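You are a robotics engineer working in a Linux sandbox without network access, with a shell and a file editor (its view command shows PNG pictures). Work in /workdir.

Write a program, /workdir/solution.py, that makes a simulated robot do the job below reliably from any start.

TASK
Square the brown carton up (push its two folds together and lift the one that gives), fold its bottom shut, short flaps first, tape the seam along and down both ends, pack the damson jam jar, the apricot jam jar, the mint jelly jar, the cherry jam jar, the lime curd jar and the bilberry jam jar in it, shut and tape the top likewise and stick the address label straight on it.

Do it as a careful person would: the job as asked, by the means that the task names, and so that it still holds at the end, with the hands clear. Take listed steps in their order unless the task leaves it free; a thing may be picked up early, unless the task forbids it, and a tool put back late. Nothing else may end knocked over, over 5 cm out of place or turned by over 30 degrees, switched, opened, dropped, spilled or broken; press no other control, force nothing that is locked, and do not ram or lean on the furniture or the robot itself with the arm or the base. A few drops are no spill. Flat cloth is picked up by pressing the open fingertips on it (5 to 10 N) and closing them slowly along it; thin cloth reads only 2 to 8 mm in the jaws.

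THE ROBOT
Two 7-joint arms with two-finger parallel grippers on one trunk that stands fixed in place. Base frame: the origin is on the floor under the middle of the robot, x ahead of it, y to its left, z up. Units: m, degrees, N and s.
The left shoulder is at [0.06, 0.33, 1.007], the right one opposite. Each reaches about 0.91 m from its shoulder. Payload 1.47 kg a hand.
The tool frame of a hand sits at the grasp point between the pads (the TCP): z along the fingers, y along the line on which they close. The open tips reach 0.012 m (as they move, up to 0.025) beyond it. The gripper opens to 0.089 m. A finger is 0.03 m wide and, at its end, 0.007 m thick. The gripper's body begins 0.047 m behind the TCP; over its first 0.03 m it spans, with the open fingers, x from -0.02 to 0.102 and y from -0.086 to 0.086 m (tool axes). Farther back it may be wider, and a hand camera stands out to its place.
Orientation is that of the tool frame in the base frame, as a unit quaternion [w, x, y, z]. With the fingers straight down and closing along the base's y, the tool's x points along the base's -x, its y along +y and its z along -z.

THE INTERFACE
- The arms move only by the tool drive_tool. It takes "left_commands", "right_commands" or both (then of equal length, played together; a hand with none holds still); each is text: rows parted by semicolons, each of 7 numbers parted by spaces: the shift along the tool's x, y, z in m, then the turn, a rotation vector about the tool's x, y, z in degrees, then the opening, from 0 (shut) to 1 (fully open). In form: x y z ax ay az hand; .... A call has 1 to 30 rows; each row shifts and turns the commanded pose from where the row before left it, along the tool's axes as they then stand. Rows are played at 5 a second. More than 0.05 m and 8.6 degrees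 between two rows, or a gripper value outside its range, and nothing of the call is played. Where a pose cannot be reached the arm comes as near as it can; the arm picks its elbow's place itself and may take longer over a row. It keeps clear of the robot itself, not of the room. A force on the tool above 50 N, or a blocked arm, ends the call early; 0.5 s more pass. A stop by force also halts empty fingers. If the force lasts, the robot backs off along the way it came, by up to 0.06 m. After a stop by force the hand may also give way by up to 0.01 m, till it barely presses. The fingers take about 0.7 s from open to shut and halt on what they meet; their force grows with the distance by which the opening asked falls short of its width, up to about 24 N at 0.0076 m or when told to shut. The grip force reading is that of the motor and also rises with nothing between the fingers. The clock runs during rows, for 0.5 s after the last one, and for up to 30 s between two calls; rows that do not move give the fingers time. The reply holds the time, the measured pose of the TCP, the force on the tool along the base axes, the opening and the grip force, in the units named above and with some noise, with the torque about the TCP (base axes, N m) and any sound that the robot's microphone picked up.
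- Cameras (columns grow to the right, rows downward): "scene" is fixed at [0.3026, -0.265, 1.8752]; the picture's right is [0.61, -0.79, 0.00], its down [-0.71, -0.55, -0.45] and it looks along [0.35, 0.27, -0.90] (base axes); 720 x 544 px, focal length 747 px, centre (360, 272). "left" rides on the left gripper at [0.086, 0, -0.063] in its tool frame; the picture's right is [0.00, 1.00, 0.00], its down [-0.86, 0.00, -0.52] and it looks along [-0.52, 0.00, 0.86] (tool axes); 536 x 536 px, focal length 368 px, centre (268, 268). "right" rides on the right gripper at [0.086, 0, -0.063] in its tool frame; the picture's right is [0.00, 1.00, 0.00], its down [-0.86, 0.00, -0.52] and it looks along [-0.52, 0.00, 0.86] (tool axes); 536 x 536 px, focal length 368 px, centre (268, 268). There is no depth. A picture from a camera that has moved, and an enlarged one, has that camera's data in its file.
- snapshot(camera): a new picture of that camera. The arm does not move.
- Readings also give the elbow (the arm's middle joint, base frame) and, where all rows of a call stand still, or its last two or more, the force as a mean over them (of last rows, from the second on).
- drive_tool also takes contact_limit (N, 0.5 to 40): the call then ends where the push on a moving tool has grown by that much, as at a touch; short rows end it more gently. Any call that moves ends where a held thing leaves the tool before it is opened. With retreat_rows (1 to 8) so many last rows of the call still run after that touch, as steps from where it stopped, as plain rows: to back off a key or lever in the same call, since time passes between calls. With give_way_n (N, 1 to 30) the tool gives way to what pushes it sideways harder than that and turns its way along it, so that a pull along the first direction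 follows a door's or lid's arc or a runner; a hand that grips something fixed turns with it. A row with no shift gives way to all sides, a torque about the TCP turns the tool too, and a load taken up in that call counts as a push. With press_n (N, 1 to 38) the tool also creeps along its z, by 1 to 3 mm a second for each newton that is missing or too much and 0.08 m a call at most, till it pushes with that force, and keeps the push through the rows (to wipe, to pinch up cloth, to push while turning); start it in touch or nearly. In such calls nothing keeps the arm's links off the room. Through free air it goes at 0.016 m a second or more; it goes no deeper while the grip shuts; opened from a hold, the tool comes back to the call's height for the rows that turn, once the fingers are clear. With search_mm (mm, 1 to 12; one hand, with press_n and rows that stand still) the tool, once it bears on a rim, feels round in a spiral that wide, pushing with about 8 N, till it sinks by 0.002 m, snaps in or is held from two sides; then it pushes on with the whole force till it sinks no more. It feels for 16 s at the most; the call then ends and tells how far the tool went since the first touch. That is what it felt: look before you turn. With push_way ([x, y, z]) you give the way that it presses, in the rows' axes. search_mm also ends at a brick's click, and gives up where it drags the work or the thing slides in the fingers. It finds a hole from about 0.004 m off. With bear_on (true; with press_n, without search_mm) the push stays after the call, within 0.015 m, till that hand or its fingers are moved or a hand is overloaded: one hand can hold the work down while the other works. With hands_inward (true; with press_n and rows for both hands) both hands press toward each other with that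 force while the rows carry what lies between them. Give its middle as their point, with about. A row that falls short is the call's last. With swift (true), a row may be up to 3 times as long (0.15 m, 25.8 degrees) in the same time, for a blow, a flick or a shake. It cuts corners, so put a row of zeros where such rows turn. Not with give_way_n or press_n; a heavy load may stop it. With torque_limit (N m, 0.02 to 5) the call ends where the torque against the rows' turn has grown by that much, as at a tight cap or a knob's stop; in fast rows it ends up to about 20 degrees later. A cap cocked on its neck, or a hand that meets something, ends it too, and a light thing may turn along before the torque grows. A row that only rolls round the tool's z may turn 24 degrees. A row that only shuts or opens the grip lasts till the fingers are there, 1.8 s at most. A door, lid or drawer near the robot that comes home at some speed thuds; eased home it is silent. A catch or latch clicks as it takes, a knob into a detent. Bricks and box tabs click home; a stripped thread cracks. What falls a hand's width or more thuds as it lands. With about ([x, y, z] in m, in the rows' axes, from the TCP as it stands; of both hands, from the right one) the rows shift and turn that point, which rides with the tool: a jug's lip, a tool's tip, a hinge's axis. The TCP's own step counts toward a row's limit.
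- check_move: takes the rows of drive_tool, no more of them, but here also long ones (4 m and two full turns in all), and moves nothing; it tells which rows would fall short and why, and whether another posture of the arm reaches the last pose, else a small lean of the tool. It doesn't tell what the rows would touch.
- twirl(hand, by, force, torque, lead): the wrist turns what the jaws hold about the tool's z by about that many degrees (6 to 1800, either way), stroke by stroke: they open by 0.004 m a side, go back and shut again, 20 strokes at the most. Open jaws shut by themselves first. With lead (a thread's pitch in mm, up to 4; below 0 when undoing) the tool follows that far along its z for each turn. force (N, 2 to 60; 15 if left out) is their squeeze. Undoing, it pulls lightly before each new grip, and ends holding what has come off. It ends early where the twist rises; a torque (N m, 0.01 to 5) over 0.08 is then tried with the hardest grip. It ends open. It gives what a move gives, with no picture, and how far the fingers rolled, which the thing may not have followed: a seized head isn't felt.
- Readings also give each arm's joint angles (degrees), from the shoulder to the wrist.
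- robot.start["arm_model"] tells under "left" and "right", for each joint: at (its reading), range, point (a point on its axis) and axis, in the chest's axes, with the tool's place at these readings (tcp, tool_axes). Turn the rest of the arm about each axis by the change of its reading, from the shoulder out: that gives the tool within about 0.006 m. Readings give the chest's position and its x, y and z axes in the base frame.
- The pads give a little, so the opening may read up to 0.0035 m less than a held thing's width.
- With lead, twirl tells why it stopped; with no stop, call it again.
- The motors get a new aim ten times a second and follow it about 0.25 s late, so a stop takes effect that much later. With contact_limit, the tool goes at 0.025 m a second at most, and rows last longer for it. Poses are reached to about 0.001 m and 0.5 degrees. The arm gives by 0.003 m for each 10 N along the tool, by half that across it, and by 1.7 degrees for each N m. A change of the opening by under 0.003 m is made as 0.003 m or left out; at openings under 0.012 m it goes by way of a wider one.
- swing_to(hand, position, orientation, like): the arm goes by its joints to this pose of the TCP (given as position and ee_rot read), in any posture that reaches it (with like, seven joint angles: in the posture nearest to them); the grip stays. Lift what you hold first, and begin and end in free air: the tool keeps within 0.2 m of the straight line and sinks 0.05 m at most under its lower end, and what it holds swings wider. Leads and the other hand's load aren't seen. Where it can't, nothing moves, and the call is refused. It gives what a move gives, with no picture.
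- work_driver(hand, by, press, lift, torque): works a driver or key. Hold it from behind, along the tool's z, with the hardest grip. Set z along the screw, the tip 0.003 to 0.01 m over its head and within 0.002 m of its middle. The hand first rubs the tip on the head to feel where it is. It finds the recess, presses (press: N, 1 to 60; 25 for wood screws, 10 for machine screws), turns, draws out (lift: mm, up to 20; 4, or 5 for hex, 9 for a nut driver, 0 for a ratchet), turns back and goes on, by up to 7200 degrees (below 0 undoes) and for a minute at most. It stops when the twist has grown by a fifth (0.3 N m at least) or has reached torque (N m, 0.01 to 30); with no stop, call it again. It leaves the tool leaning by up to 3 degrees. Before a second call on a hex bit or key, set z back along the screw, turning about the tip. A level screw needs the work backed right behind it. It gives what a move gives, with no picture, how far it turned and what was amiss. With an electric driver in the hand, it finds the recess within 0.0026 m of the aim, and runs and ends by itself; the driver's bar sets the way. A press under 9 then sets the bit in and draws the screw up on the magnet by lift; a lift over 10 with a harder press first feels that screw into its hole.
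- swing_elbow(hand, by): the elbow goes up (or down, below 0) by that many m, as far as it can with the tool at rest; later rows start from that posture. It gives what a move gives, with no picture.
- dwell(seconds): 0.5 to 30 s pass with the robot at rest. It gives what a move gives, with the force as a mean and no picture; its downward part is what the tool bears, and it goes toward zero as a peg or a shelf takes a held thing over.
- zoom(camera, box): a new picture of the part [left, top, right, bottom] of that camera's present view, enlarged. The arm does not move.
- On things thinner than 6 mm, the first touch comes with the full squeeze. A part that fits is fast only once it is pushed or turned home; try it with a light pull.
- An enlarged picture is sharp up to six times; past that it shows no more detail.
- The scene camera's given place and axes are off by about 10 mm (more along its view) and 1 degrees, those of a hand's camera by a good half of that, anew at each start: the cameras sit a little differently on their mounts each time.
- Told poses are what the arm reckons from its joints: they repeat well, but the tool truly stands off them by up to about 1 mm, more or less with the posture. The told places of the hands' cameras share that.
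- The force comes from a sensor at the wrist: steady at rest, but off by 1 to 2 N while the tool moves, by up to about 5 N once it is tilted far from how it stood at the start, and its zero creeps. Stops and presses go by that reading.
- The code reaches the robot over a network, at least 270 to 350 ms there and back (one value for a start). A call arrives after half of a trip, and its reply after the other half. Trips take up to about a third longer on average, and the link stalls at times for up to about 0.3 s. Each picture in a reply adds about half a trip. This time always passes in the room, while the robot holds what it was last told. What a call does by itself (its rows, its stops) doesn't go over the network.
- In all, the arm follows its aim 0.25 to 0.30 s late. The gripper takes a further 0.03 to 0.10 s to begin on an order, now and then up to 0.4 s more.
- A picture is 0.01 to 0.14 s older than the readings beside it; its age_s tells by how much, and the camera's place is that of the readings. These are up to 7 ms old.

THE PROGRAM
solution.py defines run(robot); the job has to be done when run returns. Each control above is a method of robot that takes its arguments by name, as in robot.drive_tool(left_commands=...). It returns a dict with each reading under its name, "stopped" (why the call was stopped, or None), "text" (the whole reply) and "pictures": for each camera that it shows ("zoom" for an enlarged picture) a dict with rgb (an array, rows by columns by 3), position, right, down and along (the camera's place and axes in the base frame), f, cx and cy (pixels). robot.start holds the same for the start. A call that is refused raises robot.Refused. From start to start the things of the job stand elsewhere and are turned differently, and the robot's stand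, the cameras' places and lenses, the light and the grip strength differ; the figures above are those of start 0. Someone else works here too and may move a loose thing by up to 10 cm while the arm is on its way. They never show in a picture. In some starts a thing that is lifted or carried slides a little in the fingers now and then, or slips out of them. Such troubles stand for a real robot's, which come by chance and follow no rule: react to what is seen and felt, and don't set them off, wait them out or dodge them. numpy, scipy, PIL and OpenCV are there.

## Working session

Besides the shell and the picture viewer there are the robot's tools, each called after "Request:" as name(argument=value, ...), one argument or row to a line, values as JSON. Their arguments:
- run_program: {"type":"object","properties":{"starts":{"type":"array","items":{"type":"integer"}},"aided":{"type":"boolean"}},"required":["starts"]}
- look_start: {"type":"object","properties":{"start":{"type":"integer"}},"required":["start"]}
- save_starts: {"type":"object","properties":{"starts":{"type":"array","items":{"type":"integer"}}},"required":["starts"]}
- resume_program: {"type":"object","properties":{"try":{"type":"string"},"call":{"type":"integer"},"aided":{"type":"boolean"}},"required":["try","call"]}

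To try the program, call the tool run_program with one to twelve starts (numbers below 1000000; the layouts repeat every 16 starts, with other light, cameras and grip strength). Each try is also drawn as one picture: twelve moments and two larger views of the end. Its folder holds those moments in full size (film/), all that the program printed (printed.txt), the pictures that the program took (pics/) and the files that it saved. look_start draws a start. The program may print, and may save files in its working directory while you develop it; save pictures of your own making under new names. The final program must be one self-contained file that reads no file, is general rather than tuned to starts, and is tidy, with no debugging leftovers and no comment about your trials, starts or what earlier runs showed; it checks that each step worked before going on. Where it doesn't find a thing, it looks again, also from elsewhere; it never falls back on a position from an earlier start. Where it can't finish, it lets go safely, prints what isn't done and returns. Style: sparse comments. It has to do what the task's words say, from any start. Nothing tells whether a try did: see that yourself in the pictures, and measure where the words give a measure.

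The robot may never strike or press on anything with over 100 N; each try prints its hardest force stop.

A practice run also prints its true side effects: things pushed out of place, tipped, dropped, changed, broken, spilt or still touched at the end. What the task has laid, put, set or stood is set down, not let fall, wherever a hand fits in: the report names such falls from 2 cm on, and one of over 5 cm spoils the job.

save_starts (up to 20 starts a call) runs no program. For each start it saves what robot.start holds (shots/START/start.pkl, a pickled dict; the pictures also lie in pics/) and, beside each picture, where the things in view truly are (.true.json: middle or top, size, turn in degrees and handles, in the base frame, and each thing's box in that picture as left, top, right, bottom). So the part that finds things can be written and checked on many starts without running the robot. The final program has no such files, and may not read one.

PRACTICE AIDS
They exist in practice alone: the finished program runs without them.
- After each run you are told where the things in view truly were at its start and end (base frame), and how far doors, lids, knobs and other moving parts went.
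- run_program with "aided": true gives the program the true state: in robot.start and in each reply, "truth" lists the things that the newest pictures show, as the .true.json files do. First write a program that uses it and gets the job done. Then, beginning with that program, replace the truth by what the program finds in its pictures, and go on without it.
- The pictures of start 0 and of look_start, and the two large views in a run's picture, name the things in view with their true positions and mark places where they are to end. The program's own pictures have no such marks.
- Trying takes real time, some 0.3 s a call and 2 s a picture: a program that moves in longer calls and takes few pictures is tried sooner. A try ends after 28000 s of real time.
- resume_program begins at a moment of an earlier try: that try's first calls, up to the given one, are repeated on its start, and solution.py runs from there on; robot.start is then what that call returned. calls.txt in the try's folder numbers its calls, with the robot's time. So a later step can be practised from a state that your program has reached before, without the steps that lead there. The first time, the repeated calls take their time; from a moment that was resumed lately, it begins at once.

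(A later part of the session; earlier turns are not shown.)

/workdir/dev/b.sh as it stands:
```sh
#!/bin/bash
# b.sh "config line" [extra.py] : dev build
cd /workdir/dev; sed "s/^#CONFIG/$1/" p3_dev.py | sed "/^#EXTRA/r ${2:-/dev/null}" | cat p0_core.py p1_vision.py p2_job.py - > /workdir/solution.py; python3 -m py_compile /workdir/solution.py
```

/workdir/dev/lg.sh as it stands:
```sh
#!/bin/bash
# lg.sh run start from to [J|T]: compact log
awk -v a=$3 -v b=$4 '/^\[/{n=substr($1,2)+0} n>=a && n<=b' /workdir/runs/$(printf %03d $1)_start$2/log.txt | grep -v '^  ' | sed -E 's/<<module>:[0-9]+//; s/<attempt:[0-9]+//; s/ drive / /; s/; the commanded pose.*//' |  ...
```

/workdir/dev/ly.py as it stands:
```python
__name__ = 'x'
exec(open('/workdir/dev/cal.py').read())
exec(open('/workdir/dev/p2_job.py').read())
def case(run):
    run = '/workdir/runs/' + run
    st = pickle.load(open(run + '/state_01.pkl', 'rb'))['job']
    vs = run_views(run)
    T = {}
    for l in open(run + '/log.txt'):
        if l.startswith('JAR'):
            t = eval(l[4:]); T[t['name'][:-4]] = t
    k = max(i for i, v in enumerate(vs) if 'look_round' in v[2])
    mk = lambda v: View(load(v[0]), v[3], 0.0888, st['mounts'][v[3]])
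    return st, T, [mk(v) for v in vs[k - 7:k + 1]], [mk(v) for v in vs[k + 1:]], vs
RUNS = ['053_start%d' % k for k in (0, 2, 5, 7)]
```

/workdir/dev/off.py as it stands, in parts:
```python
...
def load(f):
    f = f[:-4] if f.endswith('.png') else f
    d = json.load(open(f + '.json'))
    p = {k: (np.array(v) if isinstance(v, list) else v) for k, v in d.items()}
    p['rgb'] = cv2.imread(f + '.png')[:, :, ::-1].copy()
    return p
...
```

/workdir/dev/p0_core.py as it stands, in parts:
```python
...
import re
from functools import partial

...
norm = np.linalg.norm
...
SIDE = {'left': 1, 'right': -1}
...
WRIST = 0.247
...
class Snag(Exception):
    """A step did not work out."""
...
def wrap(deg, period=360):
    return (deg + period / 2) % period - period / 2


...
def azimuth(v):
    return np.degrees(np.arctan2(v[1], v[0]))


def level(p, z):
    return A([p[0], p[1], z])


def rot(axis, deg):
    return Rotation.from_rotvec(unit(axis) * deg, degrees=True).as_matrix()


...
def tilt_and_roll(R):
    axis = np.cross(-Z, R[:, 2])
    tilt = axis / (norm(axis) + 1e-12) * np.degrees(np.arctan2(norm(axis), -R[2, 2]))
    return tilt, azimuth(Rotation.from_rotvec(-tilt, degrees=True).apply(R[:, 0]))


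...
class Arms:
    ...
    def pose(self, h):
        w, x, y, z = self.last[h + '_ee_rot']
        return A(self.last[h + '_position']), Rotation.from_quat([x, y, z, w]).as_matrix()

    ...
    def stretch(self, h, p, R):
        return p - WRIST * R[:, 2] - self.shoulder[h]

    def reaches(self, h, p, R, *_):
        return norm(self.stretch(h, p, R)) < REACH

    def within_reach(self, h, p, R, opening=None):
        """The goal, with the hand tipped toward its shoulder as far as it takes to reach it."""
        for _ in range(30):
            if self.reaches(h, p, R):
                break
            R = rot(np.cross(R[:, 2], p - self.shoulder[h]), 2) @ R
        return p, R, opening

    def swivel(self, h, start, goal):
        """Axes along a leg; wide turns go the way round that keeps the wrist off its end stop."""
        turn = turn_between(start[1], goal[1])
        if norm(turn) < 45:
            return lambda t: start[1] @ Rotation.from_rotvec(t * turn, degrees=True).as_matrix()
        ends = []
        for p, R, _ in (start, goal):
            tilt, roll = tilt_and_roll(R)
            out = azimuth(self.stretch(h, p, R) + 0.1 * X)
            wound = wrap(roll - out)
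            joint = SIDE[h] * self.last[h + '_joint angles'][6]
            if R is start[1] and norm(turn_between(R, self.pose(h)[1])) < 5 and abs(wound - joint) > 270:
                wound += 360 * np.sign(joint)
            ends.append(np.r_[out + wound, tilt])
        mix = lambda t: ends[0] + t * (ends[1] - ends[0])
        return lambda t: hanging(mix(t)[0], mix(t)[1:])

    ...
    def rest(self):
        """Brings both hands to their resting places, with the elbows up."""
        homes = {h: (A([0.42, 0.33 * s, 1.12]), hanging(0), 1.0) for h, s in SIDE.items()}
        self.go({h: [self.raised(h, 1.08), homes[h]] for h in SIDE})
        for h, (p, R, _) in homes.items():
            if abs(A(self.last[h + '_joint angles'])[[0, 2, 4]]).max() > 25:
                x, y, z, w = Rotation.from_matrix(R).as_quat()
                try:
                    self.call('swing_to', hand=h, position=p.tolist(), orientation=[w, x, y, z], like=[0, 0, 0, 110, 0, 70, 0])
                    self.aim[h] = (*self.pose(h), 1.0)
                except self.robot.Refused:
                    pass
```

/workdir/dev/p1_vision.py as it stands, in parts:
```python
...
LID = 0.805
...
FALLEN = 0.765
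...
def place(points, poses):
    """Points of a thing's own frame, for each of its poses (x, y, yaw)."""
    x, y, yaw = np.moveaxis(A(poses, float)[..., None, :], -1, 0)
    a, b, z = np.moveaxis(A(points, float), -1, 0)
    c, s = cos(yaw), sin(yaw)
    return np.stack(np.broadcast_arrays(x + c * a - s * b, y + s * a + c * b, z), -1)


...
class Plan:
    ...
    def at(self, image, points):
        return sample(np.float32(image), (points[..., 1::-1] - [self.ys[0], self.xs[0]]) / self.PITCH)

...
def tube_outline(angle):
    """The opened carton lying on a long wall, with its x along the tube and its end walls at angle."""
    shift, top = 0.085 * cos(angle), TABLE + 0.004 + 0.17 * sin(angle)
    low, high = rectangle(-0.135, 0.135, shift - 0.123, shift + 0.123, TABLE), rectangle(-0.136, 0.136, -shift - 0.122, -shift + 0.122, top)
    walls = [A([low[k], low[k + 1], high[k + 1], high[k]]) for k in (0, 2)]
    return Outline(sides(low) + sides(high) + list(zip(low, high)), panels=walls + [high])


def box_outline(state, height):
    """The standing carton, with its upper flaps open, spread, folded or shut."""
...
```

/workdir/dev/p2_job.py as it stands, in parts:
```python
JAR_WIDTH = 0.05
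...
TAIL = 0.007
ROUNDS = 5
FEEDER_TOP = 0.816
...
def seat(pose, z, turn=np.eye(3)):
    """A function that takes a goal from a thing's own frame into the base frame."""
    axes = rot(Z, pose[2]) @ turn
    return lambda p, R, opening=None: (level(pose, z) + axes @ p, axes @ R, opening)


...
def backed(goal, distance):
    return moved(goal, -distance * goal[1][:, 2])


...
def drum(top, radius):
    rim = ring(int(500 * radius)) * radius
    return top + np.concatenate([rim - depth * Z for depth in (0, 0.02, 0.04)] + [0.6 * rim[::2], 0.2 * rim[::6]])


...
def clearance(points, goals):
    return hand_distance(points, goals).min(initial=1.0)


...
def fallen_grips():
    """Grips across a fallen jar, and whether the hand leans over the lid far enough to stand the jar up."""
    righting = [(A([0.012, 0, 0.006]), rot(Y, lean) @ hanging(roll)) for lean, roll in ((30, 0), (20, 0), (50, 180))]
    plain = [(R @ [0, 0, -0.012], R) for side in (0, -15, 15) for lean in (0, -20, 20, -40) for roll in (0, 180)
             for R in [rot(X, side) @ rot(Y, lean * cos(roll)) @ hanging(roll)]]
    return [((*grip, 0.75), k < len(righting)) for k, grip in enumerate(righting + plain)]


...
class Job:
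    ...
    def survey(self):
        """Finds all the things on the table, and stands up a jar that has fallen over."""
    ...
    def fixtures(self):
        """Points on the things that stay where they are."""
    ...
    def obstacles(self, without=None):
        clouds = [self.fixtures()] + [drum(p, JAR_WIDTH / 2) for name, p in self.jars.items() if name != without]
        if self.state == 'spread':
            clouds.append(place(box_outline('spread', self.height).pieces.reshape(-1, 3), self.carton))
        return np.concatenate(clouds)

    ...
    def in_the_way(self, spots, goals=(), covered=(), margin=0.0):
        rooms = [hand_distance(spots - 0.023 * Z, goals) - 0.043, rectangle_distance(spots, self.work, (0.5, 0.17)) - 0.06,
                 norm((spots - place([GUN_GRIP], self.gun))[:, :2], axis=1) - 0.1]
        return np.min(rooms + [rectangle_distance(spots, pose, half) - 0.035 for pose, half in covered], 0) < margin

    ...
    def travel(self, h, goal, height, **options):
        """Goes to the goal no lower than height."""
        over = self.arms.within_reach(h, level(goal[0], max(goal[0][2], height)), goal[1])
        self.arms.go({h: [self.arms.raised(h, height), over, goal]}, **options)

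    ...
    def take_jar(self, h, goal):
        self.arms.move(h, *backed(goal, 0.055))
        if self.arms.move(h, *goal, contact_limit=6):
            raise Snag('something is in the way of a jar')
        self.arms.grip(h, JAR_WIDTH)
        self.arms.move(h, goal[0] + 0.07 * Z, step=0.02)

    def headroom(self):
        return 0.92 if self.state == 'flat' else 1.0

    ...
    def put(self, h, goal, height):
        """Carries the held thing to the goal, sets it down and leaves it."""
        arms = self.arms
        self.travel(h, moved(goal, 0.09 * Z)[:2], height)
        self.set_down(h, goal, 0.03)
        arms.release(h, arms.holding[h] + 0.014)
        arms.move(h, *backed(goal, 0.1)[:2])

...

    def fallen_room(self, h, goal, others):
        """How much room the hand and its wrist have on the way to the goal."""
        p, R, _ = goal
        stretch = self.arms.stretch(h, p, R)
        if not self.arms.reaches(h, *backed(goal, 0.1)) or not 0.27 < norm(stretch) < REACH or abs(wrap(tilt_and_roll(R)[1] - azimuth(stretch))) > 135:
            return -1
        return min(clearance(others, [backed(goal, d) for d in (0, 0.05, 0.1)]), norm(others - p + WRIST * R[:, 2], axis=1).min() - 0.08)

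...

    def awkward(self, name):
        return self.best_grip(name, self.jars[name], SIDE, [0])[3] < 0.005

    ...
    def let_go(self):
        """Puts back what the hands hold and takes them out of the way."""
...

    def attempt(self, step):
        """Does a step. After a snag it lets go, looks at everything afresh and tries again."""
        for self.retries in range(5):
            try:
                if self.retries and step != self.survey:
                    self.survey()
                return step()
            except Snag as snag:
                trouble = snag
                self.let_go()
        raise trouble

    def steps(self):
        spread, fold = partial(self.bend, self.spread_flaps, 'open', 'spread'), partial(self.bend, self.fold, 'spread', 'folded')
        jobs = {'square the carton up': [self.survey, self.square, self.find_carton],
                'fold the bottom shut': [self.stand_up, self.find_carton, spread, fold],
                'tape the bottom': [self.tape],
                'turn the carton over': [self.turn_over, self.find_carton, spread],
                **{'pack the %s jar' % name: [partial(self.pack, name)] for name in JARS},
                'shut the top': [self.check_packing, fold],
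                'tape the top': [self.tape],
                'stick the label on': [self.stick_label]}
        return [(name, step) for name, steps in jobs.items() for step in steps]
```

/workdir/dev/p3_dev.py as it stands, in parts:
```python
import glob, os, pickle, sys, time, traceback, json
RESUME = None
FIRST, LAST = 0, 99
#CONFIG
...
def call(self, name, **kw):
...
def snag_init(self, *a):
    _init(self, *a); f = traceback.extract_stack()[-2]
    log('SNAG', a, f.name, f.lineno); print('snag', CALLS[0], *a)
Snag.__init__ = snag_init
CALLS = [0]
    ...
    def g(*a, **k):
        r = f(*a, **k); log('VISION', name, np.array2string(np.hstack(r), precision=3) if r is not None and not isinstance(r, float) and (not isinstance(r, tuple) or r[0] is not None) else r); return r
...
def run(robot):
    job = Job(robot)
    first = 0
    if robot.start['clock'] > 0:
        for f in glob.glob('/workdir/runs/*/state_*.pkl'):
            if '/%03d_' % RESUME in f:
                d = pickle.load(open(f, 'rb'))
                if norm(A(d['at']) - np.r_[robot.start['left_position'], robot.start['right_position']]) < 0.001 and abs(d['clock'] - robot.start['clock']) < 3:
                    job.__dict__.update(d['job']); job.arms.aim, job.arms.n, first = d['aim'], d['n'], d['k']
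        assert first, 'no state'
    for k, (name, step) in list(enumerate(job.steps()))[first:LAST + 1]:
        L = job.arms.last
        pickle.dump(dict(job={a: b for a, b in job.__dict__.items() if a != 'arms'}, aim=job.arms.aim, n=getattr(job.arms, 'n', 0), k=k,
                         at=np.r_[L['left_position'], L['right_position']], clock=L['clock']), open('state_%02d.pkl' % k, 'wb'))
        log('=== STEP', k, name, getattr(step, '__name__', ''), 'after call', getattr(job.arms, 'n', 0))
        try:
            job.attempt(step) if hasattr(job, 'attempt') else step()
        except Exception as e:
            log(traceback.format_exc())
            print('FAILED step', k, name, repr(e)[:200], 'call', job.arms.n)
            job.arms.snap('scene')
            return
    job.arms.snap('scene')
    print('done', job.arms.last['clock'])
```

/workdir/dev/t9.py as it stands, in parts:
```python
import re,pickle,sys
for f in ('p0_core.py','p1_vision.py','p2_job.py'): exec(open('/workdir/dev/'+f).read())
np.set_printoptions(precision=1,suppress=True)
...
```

```bash
cd /workdir/dev; ./lg.sh 54 2 88 240 J | grep -v "look_round\|snaps\|rest:\|VISION find_[fgl][lua]" | cut -c1-230 | head -90
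```

```text
[104 t=205] look_down:966<find_fallen_jar:1047 | R 0.438 -0.605 0.927 F(-0.2 0.5 -0.2) o=88.8 J(10 -15 -50 144 23 24 -61) 
[107 t=214] travel:1124<stand_jar:1210 | R 0.470 -0.660 0.858 F(-0.3 0.6 -0.4) o=66.4 J(-30 28 -23 101 40 72 46) 
[108 t=216] take_jar:1148<stand_jar:1211 | R 0.480 -0.639 0.818 F(-0.4 0.4 -0.6) o=66.4 J(-28 30 -22 105 43 66 44) 
[109 t=219] take_jar:1149<stand_jar:1211 | R 0.493 -0.615 0.770 F(-0.5 0.4 -0.6) o=66.4 J(-27 34 -19 107 47 60 42) 
[110 t=221] grip:248<take_jar:1151 | R 0.493 -0.615 0.771 F(-0.3 0.3 0.0) o=49.6 J(-27 34 -19 107 47 60 42) 
[111 t=222] take_jar:1152<stand_jar:1211 | R 0.493 -0.615 0.841 F(-0.4 0.7 -2.3) o=49.6 J(-26 26 -21 107 42 66 48) 
[112 t=227] travel:1124<put:1166 | R 0.488 -0.612 0.875 F(0.6 0.2 -2.9) o=49.6 J(-17 4 -17 140 172 24 -173) 
[113 t=229] set_down:1159<put:1167 | R 0.488 -0.611 0.815 F(0.7 0.5 -2.3) o=49.6 J(-17 14 -17 141 172 35 -172) 
[114 t=231] set_down:1160<put:1167 | R 0.489 -0.612 0.783 F(1.2 0.1 -1.9) o=49.6 J(-13 20 -20 141 173 41 -170) TOUCH
[115 t=233] release:255<put:1168 | R 0.489 -0.611 0.783 F(0.7 0.5 -0.4) o=63.6 J(-13 20 -20 141 173 41 -170) 
[116 t=235] put:1169<stand_jar:1212 | R 0.413 -0.569 0.835 F(0.6 0.4 -0.8) o=63.6 J(-38 -3 3 158 171 35 -175) 
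[135 t=278] look_down:966<find_fallen_jar:1047 | L 0.602 0.460 0.926 F(0.0 -0.1 0.6) o=88.8 J(-2 5 -11 130 28 16 -38) 
[138 t=285] travel:1124<stand_jar:1210 | L 0.664 0.460 0.877 F(-0.2 0.0 0.6) o=66.4 J(-7 34 -7 86 4 61 57) 
[139 t=286] take_jar:1148<stand_jar:1211 | L 0.664 0.460 0.832 F(-0.6 0.0 0.7) o=66.4 J(-7 37 -6 88 5 55 56) 
[140 t=289] take_jar:1149<stand_jar:1211 | L 0.664 0.460 0.776 F(-0.4 -0.2 0.8) o=66.0 J(-7 42 -6 90 6 49 56) 
[141 t=291] grip:248<take_jar:1151 | L 0.664 0.460 0.777 F(-0.4 -0.3 1.2) o=49.6 J(-7 42 -6 90 6 49 56) 
[142 t=293] take_jar:1152<stand_jar:1211 | L 0.664 0.460 0.846 F(-0.5 -0.3 -1.9) o=49.6 J(-7 36 -7 88 5 57 56) 
[143 t=296] travel:1124<put:1166 | L 0.669 0.462 0.867 F(-0.4 -0.2 -1.2) o=49.6 J(-1 36 -15 84 10 61 102) 
[144 t=298] set_down:1159<put:1167 | L 0.669 0.462 0.806 F(-0.7 -0.3 -1.7) o=49.6 J(-1 41 -14 87 12 54 101) 
[145 t=300] set_down:1160<put:1167 | L 0.669 0.462 0.777 F(-0.5 -0.2 -1.5) o=49.6 J(-1 44 -14 88 12 50 100) TOUCH
[146 t=302] release:255<put:1168 | L 0.669 0.462 0.777 F(-0.5 -0.2 0.2) o=63.6 J(-1 44 -14 88 12 51 100) 
[147 t=303] put:1169<stand_jar:1212 | L 0.670 0.463 0.876 F(-0.3 -0.1 0.0) o=63.6 J(-0 36 -16 83 10 62 102) 
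[165 t=344] look_down:966<find_fallen_jar:1047 | L 0.605 0.461 0.926 F(0.2 -0.1 0.4) o=88.4 J(-2 5 -11 130 28 16 -38) 
[168 t=353] travel:1124<stand_jar:1210 | L 0.638 0.516 0.858 F(-0.3 -0.4 0.3) o=66.4 J(-18 33 -11 93 42 61 68) 
[169 t=354] take_jar:1148<stand_jar:1211 | L 0.649 0.496 0.819 F(0.0 0.0 0.3) o=66.4 J(-17 37 -10 94 44 56 66) 
[170 t=357] take_jar:1149<stand_jar:1211 | L 0.662 0.472 0.770 F(-0.3 -0.3 -0.2) o=66.4 J(-16 42 -7 94 47 50 65) 
[171 t=359] grip:248<take_jar:1151 | L 0.662 0.472 0.770 F(-0.3 -0.3 0.3) o=49.6 J(-16 42 -7 94 47 50 65) 
[172 t=361] take_jar:1152<stand_jar:1211 | L 0.661 0.471 0.840 F(-0.4 -0.6 -1.9) o=49.6 J(-15 35 -9 94 43 56 71) 
[173 t=367] travel:1124<put:1166 | L 0.664 0.462 0.874 F(0.6 -0.3 -1.2) o=49.6 J(-12 21 -1 118 145 21 -153) 
[174 t=368] set_down:1159<put:1167 | L 0.665 0.463 0.814 F(0.4 -0.4 -1.4) o=49.6 J(-12 28 -3 118 152 29 -161) 
[175 t=370] set_down:1160<put:1167 | L 0.665 0.462 0.784 F(0.9 -0.1 0.4) o=49.6 J(-8 32 -7 118 153 33 -161) TOUCH
[176 t=372] release:255<put:1168 | L 0.665 0.462 0.784 F(0.8 -0.3 0.6) o=63.6 J(-8 32 -7 118 153 33 -161) 
[177 t=374] put:1169<stand_jar:1212 | L 0.578 0.461 0.835 F(0.7 -0.2 0.5) o=63.6 J(-8 14 -9 137 149 33 -161) 
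[196 t=412] look_down:966<find_fallen_jar:1047 | L 0.446 0.456 0.927 F(0.4 -0.3 0.5) o=88.8 J(1 -27 -24 160 4 15 -27) 
[199 t=418] travel:1124<stand_jar:1210 | L 0.507 0.455 0.877 F(0.1 0.0 0.9) o=67.2 J(-6 6 -10 126 1 48 -23) 
[200 t=420] take_jar:1148<stand_jar:1211 | L 0.508 0.455 0.832 F(-0.3 0.2 0.9) o=66.8 J(-6 11 -9 128 3 41 -24) 
[201 t=423] take_jar:1149<stand_jar:1211 | L 0.508 0.456 0.777 F(0.2 0.1 0.7) o=66.8 J(-7 18 -8 130 5 33 -26) 
[202 t=425] grip:248<take_jar:1151 | L 0.508 0.456 0.777 F(0.2 0.5 1.0) o=49.2 J(-7 18 -8 130 5 33 -26) 
[203 t=427] take_jar:1152<stand_jar:1211 | L 0.507 0.455 0.847 F(-0.4 0.0 -1.7) o=49.2 J(-7 9 -9 128 2 44 -24) 
[204 t=429] travel:1124<put:1166 | L 0.507 0.462 0.868 F(0.2 0.4 -1.0) o=49.2 J(-6 7 -10 126 2 47 12) 
[205 t=431] set_down:1159<put:1167 | L 0.507 0.462 0.807 F(-0.2 0.3 -1.0) o=49.2 J(-7 14 -10 129 4 37 10) 
[206 t=433] set_down:1160<put:1167 | L 0.507 0.461 0.777 F(-0.6 0.0 -1.0) o=49.2 J(-7 18 -9 130 6 33 9) TOUCH
[207 t=435] release:255<put:1168 | L 0.507 0.461 0.778 F(-0.5 0.1 0.7) o=63.6 J(-7 18 -9 130 6 33 9) 
[208 t=436] put:1169<stand_jar:1212 | L 0.506 0.462 0.877 F(-0.5 -0.3 0.6) o=63.6 J(-6 6 -10 126 1 49 13) 
[226 t=472] look_down:966<find_fallen_jar:1047 | L 0.445 0.458 0.927 F(0.4 -0.3 0.7) o=88.8 J(2 -27 -24 160 5 16 -28) 
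[229 t=478] travel:1124<stand_jar:1210 | L 0.547 0.481 0.865 F(-0.4 0.1 0.6) o=66.4 J(-12 30 -8 92 8 78 6) 
[230 t=479] take_jar:1148<stand_jar:1211 | L 0.534 0.473 0.822 F(-0.1 0.0 0.5) o=66.4 J(-12 30 -8 99 8 71 6) 
[231 t=482] take_jar:1149<stand_jar:1211 | L 0.517 0.463 0.770 F(0.0 -0.2 0.5) o=66.4 J(-11 32 -8 105 9 63 6) 
[232 t=484] grip:248<take_jar:1151 | L 0.517 0.464 0.770 F(0.1 0.6 0.7) o=49.2 J(-11 32 -8 105 9 63 6) 
[233 t=486] take_jar:1152<stand_jar:1211 | L 0.517 0.464 0.841 F(-0.2 0.0 0.2) o=34.4 J(-11 25 -8 103 8 72 7) stopped in row 4 (left hand): the held thing left the tool
SNAG ('a thing slipped out of the left hand',) check_holds 219
Traceback (most recent call last):
<run_path>.Slip: a thing slipped out of the left hand
```

```bash
cd /workdir/dev
./lg.sh 52 105 303 318 | cut -c1-200
python3 - <<'EOF'
s = open('p2_job.py').read()
s = s.replace('''        clouds = [self.fixtures()] + [drum(p, JAR_WIDTH / 2) for name, p in self.jars.items() if name != without]
        if self.state == 'spread':
            clouds.append(place(box_outline('spread', self.height).pieces.reshape(-1, 3), self.carton))
''', '''        clouds = [self.fixtures()] + [drum(p, JAR_WIDTH / 2) for name, p in (self.jars | self.packed).items() if name != without]
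        if self.state != 'flat':
            outline = tube_outline(90) if self.state == 'tube' else box_outline(self.state, self.height)
            clouds.append(place(outline.pieces.reshape(-1, 3), self.carton))
''')
old = s[s.index("    def fallen_room(self"):s.index("    def awkward(self, name):")]
new = '''    def leaning_room(self, h, goal, others):
        """How much room the hand and its wrist have on the way to the goal."""
        p, R, _ = goal
        arms = self.arms
        if not (arms.reaches(h, p, R) and arms.reaches(h, *backed(goal, 0.1))) or norm(arms.stretch(h, p, R)) < 0.27 or abs(arms.wound(h, p, R)) > 135:
            return -1
        return min(clearance(others, [backed(goal, d) for d in (0, 0.05, 0.1)]), norm(others - p + WRIST * R[:, 2], axis=1).min() - 0.08)

    def stand_jar(self, jar):
        """Stands a fallen jar up. If the hand has no room to lean over its lid, it lays it where there is."""
        others, grips = self.obstacles(), fallen_grips()
        choices = [(self.leaning_room(h, seat(jar, FALLEN)(*grip), others), h, grip, rights) for h in SIDE for grip, rights in grips]
        room, h, grip, rights = max(choices, key=lambda c: (min(c[0], 0.006), c[3], SIDE[c[1]] * jar[1] > 0, min(c[0], 0.012)))
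        if room < 0.001:
            raise Snag('there is no way to grip the fallen jar')
        inside = np.minimum(self.spots - self.spots.min(0), self.spots.max(0) - self.spots)[:, :2].min(1) > 0.03
        merit = np.minimum(KDTree(others[:, :2]).query(self.spots[:, :2])[0], 0.1) - 0.08 * norm(self.spots - level(jar, LID), axis=1)
        height, turn, needs = (LID - 0.0325, rot(Y, -90), [grip]) if rights else (FALLEN, np.eye(3), [grip, grips[0][0]])
        for spot in self.spots[np.argsort(0.04 * self.in_the_way(self.spots) - inside - merit)[:2000:7]]:
            seats = [seat([*spot[:2], yaw], height, turn) for yaw in range(0, 360, 30)]
            goals = [at(*grip) for at in seats if all(self.leaning_room(h, at(*need), others) > 0.012 for need in needs)]
            if goals:
                goal = seat(jar, FALLEN)(*grip)
                self.travel(h, backed(goal, 0.1), self.headroom())
                self.take_jar(h, goal)
                # Pointing straight away from the shoulder, a low hand would have to flip its wrist.
                return self.put(h, min(goals, key=lambda g: abs(abs(self.arms.wound(h, *g[:2])) - 60 * rights)), self.headroom())
        raise Snag('there is no free place for the fallen jar')

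'''
s = s.replace(old, new)
old = s[s.index("    def attempt(self, step):"):s.index("    def steps(self):")]
s = s.replace(old, '''    def attempt(self, step):
        """Does a step. After a snag it lets go, looks at everything afresh and tries again."""
        for self.retries in range(ROUNDS):
            try:
                if self.retries:
                    self.let_go()
                    if step != self.survey:
                        self.survey()
                return step()
            except (Snag, self.arms.robot.Refused) as snag:
                print('At %.0f s: %s.' % (self.arms.last['clock'], snag))
        raise Snag('it did not work out in %d attempts' % ROUNDS)

''').replace("ROUNDS = 5", "ROUNDS = 6")
open('p2_job.py', 'w').write(s)
s = open('p0_core.py').read()
s = s.replace('''    def within_reach(self''', '''    def wound(self, h, p, R):
        """How far the camera is turned from the far side of the hand; the wrist's end stop lies opposite."""
        return wrap(tilt_and_roll(R)[1] - azimuth(self.stretch(h, p, R) + 0.1 * X))

    def within_reach(self''')
s = s.replace('''            tilt, roll = tilt_and_roll(R)
            out = azimuth(self.stretch(h, p, R) + 0.1 * X)
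            wound = wrap(roll - out)
            joint''', '''            wound = self.wound(h, p, R)
            joint''').replace("ends.append(np.r_[out + wound, tilt])", "ends.append(np.r_[azimuth(self.stretch(h, p, R) + 0.1 * X) + wound, tilt_and_roll(R)[0]])")
open('p0_core.py', 'w').write(s)
s = open('p3_dev.py').read()
s = s.replace("; print('snag', CALLS[0], *a)", "")
open('p3_dev.py', 'w').write(s)
EOF
cat > p4_run.py <<'EOF'


def run(robot):
    job = Job(robot)
    steps = job.steps()
    for k, (_, step) in enumerate(steps):
        try:
            job.attempt(step)
        except Snag as snag:
            print('Stopped, as %s. Not done: %s.' % (snag, ', '.join(dict.fromkeys(name for name, _ in steps[k:]))))
            with suppress(Snag, robot.Refused):
                job.let_go()
            return
    print('The carton is packed, taped and labelled.')
EOF
sed -i 's/^from functools import partial/from contextlib import suppress\nfrom functools import partial/' p0_core.py
python3 - <<'EOF'
s = open('/workdir/dev/p0_core.py').read()
old = s[s.index("                try:\n                    self.call('swing_to'"):]
s = s.replace(old, '''                with suppress(self.robot.Refused):
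                    self.call('swing_to', hand=h, position=p.tolist(), orientation=[w, x, y, z], like=[0, 0, 0, 110, 0, 70, 0])
                    self.aim[h] = (*self.pose(h), 1.0)
''')
open('/workdir/dev/p0_core.py', 'w').write(s)
EOF
python3 ly4.py | tail -8
```

```text
[303 t=734] snaps pack:1193 left Bb=90 Bt=-33 Bw=90 Ft=-33 Lt=-0 Lw=90 Rt=0 in [0.555, 0.008, 0.748] yaw 164.0 tilt 90
PACKED [1] [] 42,57
[304 t=738] pack:1194 | L 0.479 0.301 1.020 F(0.0 0.0 0.0) o=88.9 
=== STEP 12 pack the apricot jam jar  after call 304
[305 t=743] travel:1077<pick_jar:1090 | L 0.424 0.402 0.910 F(0.3 0.1 -0.3) o=75.1 
[306 t=743] snaps pick_jar:1091<pack:1183 left Bt=-33 Bw=90 Ft=-33 Rt=0 Rw=90 in [0.555, 0.008, 0.748] yaw 164.0 tilt 90
[307 t=745] pick_jar:1098<pack:1183 | L 0.424 0.404 0.855 F(0.0 -0.1 -0.1) o=75.1 
[308 t=748] pick_jar:1099<pack:1183 | L 0.423 0.404 0.800 F(0.5 0.0 -0.4) o=75.1 
[309 t=750] grip:248<pick_jar:1101 | L 0.423 0.404 0.800 F(0.3 0.1 -0.4) o=49.9 
[310 t=752] pick_jar:1102<pack:1183 | L 0.423 0.404 0.870 F(0.5 0.2 -2.4) o=49.9 
[311 t=754] pack:1186 | L 0.425 0.398 1.000 F(0.2 0.2 -0.3) o=34.1 heard: thud stopped in row 5 (left hand): the held thing left the tool
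SNAG ('a thing slipped out of the left hand',) check_holds 219
[312 t=755] let_go:1478 | L 0.425 0.398 1.000 F(0.2 0.0 -0.3) o=48.1 | R 0.419 -0.331 1.049 F(0.4 -0.1 0.6) o=88.9 
[313 t=758] let_go:1479 | L 0.425 0.399 1.120 F(0.2 -0.2 -0.4) o=48.1 | R 0.419 -0.331 1.169 F(0.6 0.0 0.5) o=88.9 
[314 t=759] rest:260<let_go:1482 | L 0.420 0.330 1.120 F(0.1 0.3 -0.3) o=88.9 | R 0.420 -0.330 1.120 F(0.3 -0.1 0.8) o=88.9 
[315 t=763] swing rest:265<let_go:1482 | L 0.420 0.330 1.120 F(0.3 0.1 0.0) o=88.9 
[316 t=764] swing rest:265<let_go:1482 | R 0.420 -0.330 1.120 F(0.6 -0.1 0.9) o=88.9 
[317 t=766] rest:260<look_round:922 | L 0.420 0.330 1.120 F(0.3 0.1 0.0) o=88.9 | R 0.419 -0.330 1.120 F(0.4 0.0 0.6) o=88.9 
[318 t=770] look_round:931<survey:996 | L 0.592 0.475 1.115 F(0.1 -0.4 -0.5) o=88.9 | R 0.576 -0.172 1.097 F(0.4 -0.1 0.3) o=88.9 
052_start106/state_15.pkl [ 0.67  0.31 92.86] there is no way to grip the fallen jar room 0.054 gun [ 0.77 -0.48] label [0.53 0.36] carton [0.56 0.01] 0.0s
052_start107/state_13.pkl [  0.49  -0.53 -93.  ] stand right pick lean 30 o 0.8 -> [ 0.72 -0.54] lean 60 cam 30 0.1s
052_start107/state_15.pkl [ 0.66 -0.5  21.77] lay right pick lean 0 o 0.8 -> [ 0.66 -0.5 ] lean 0 cam -120 0.0s
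052_start102/state_01.pkl [   0.54   -0.5  -158.59] there is no way to grip the fallen jar room 0.042 gun [ 0.77 -0.48] label [0.65 0.34] carton [0.56 0.01] 0.0s
052_start104/state_01.pkl [  0.47  -0.34 165.03] there is no way to grip the fallen jar room 0.040 gun [ 0.72 -0.48] label [0.6  0.35] carton [0.56 0.01] 0.0s
052_start105/state_01.pkl [  0.61  -0.52 -37.6 ] there is no way to grip the fallen jar room 0.040 gun [ 0.72 -0.48] label [0.58 0.34] carton [0.56 0.01] 0.0s
052_start106/state_01.pkl [0.49 0.25 8.44] there is no way to grip the fallen jar room 0.044 gun [ 0.77 -0.48] label [0.53 0.36] carton [0.56 0.01] 0.0s
Counter({'lay': 78, 'stand': 53, 'there is no way to grip the fallen jar': 7})
```

```bash
cd /workdir/dev; python3 - <<'EOF'
s = open('p3_dev.py').read()
s = s.replace("RESUME = None\n", "RESUME = FORCE = None\n")
s = s.replace("    if robot.start['clock'] > 0:\n", """    if FORCE:
        d = pickle.load(open('/workdir/runs/%s/state_%02d.pkl' % FORCE[:2], 'rb'))
        job.__dict__.update(d['job']); job.arms.n, first = FORCE[2], d['k']
        job.let_go(); job.survey()
    elif robot.start['clock'] > 0:
""")
open('p3_dev.py', 'w').write(s)
EOF
./b.sh "LAST=13; FORCE=('052_start105', 12, 311)"
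```

```text
(no output)
```

Request:
resume_program(
  try="052_start105",
  call=311,
  aided=true,
)

```text
start 105: the program ran to its end; ended at 1044 s after 118 calls; force stops 0; side effects: none; picture: runs/055_start105/film.png
truly, at the start (base frame, m): brown carton middle [0.555, 0.035, 0.742], turned -90.0 degrees; damson jam jar middle [0.459, 0.311, 0.772], turned 0.0 degrees; brown carton inside top [0.51, 0.035, 0.828], turned -90.0 degrees; apricot jam jar middle [0.512, 0.218, 0.772], turned 157.0 degrees; mint jelly jar middle [0.405, 0.188, 0.772], turned -2.0 degrees; cherry jam jar middle [0.609, -0.313, 0.772], turned 14.0 degrees; lime curd jar middle [0.738, -0.115, 0.772], turned -150.0 degrees; bilberry jam jar middle [0.737, -0.283, 0.772], turned 7.0 degrees; address label middle [0.58, 0.335, 0.816], turned -90.0 degrees; brown carton back bottom flap middle [0.461, -0.135, 0.752], turned to 0.0 degrees (shut 90.0, open 0.0); brown carton left bottom flap middle [0.465, 0.07, 0.749], turned to 0.0 degrees (shut 90.0, open 0.0); brown carton front bottom flap middle [0.461, 0.035, 0.742], turned to 0.0 degrees (shut 90.0, open 0.0); brown carton left wall middle [0.555, 0.07, 0.749], turned to 2.0 degrees (shut 90.0, open 0.0); label feeder middle [0.606, 0.335, 0.777], turned -90.0 degrees; brown carton back wall middle [0.555, -0.135, 0.752], turned to 178.0 degrees (shut 90.0, open 0.0); brown carton left top flap middle [0.645, 0.07, 0.749], turned to 0.0 degrees (shut 90.0, open 0.0)
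truly, at the end (base frame, m): brown carton middle [0.532, -0.075, 0.792], turned 164.0 degrees; damson jam jar middle [0.613, 0.052, 0.78], turned -88.0 degrees; brown carton inside top [0.555, 0.008, 0.748], turned 164.0 degrees; apricot jam jar middle [0.531, 0.072, 0.78], turned -152.0 degrees; mint jelly jar middle [0.515, 0.017, 0.78], turned 64.0 degrees; cherry jam jar middle [0.469, -0.339, 0.772], turned 56.0 degrees; lime curd jar middle [0.612, -0.555, 0.772], turned 171.0 degrees; bilberry jam jar middle [0.718, -0.29, 0.772], turned 7.0 degrees; address label middle [0.58, 0.335, 0.816], turned -90.0 degrees; brown carton back top flap middle [0.585, 0.115, 0.879], turned to -32.9 degrees (shut 90.0, open 0.0); label feeder middle [0.606, 0.335, 0.777], turned -90.0 degrees; brown carton right top flap middle [0.438, 0.042, 0.882], turned to 0.0 degrees (shut 90.0, open 0.0); brown carton front top flap middle [0.525, -0.098, 0.879], turned to -32.9 degrees (shut 90.0, open 0.0); brown carton back wall middle [0.579, 0.092, 0.792], turned to 90.2 degrees (shut 90.0, open 0.0); brown carton right wall middle [0.438, 0.042, 0.792], turned to 89.8 degrees (shut 90.0, open 0.0); red tape gun middle [0.58, -0.431, 0.769], turned 0.0 degrees
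truly, parts that move: brown carton back bottom flap turns from 90 (shut) to 0 (open) degrees: 0 at the start, -32.7 to 90.3 on the way, 90.1 at the end; brown carton left bottom flap turns from 90 (shut) to 0 (open) degrees: 0 at the start, -0.1 to 96.2 on the way, 89.8 at the end; brown carton front bottom flap turns from 90 (shut) to 0 (open) degrees: 0 at the start, -33.2 to 90.3 on the way, 90.1 at the end; brown carton left wall turns from 90 (shut) to 0 (open) degrees: 2 at the start, 2 to 135 on the way, 89.8 at the end; brown carton back wall turns from 90 (shut) to 0 (open) degrees: 178 at the start, 45 to 178 on the way, 90.2 at the end; brown carton left top flap turns from 90 (shut) to 0 (open) degrees: 0 at the start, -0.1 to 0 on the way, -0.1 at the end; brown carton back top flap turns from 90 (shut) to 0 (open) degrees: 0 at the start, -32.9 to 4.4 on the way, -32.9 at the end; brown carton front top flap turns from 90 (shut) to 0 (open) degrees: 0 at the start, -32.9 to 1.2 on the way, -32.9 at the end
done 1043.0
```

```bash
cd /workdir/dev; ./b.sh "LAST=99"
```

```text
(no output)
```

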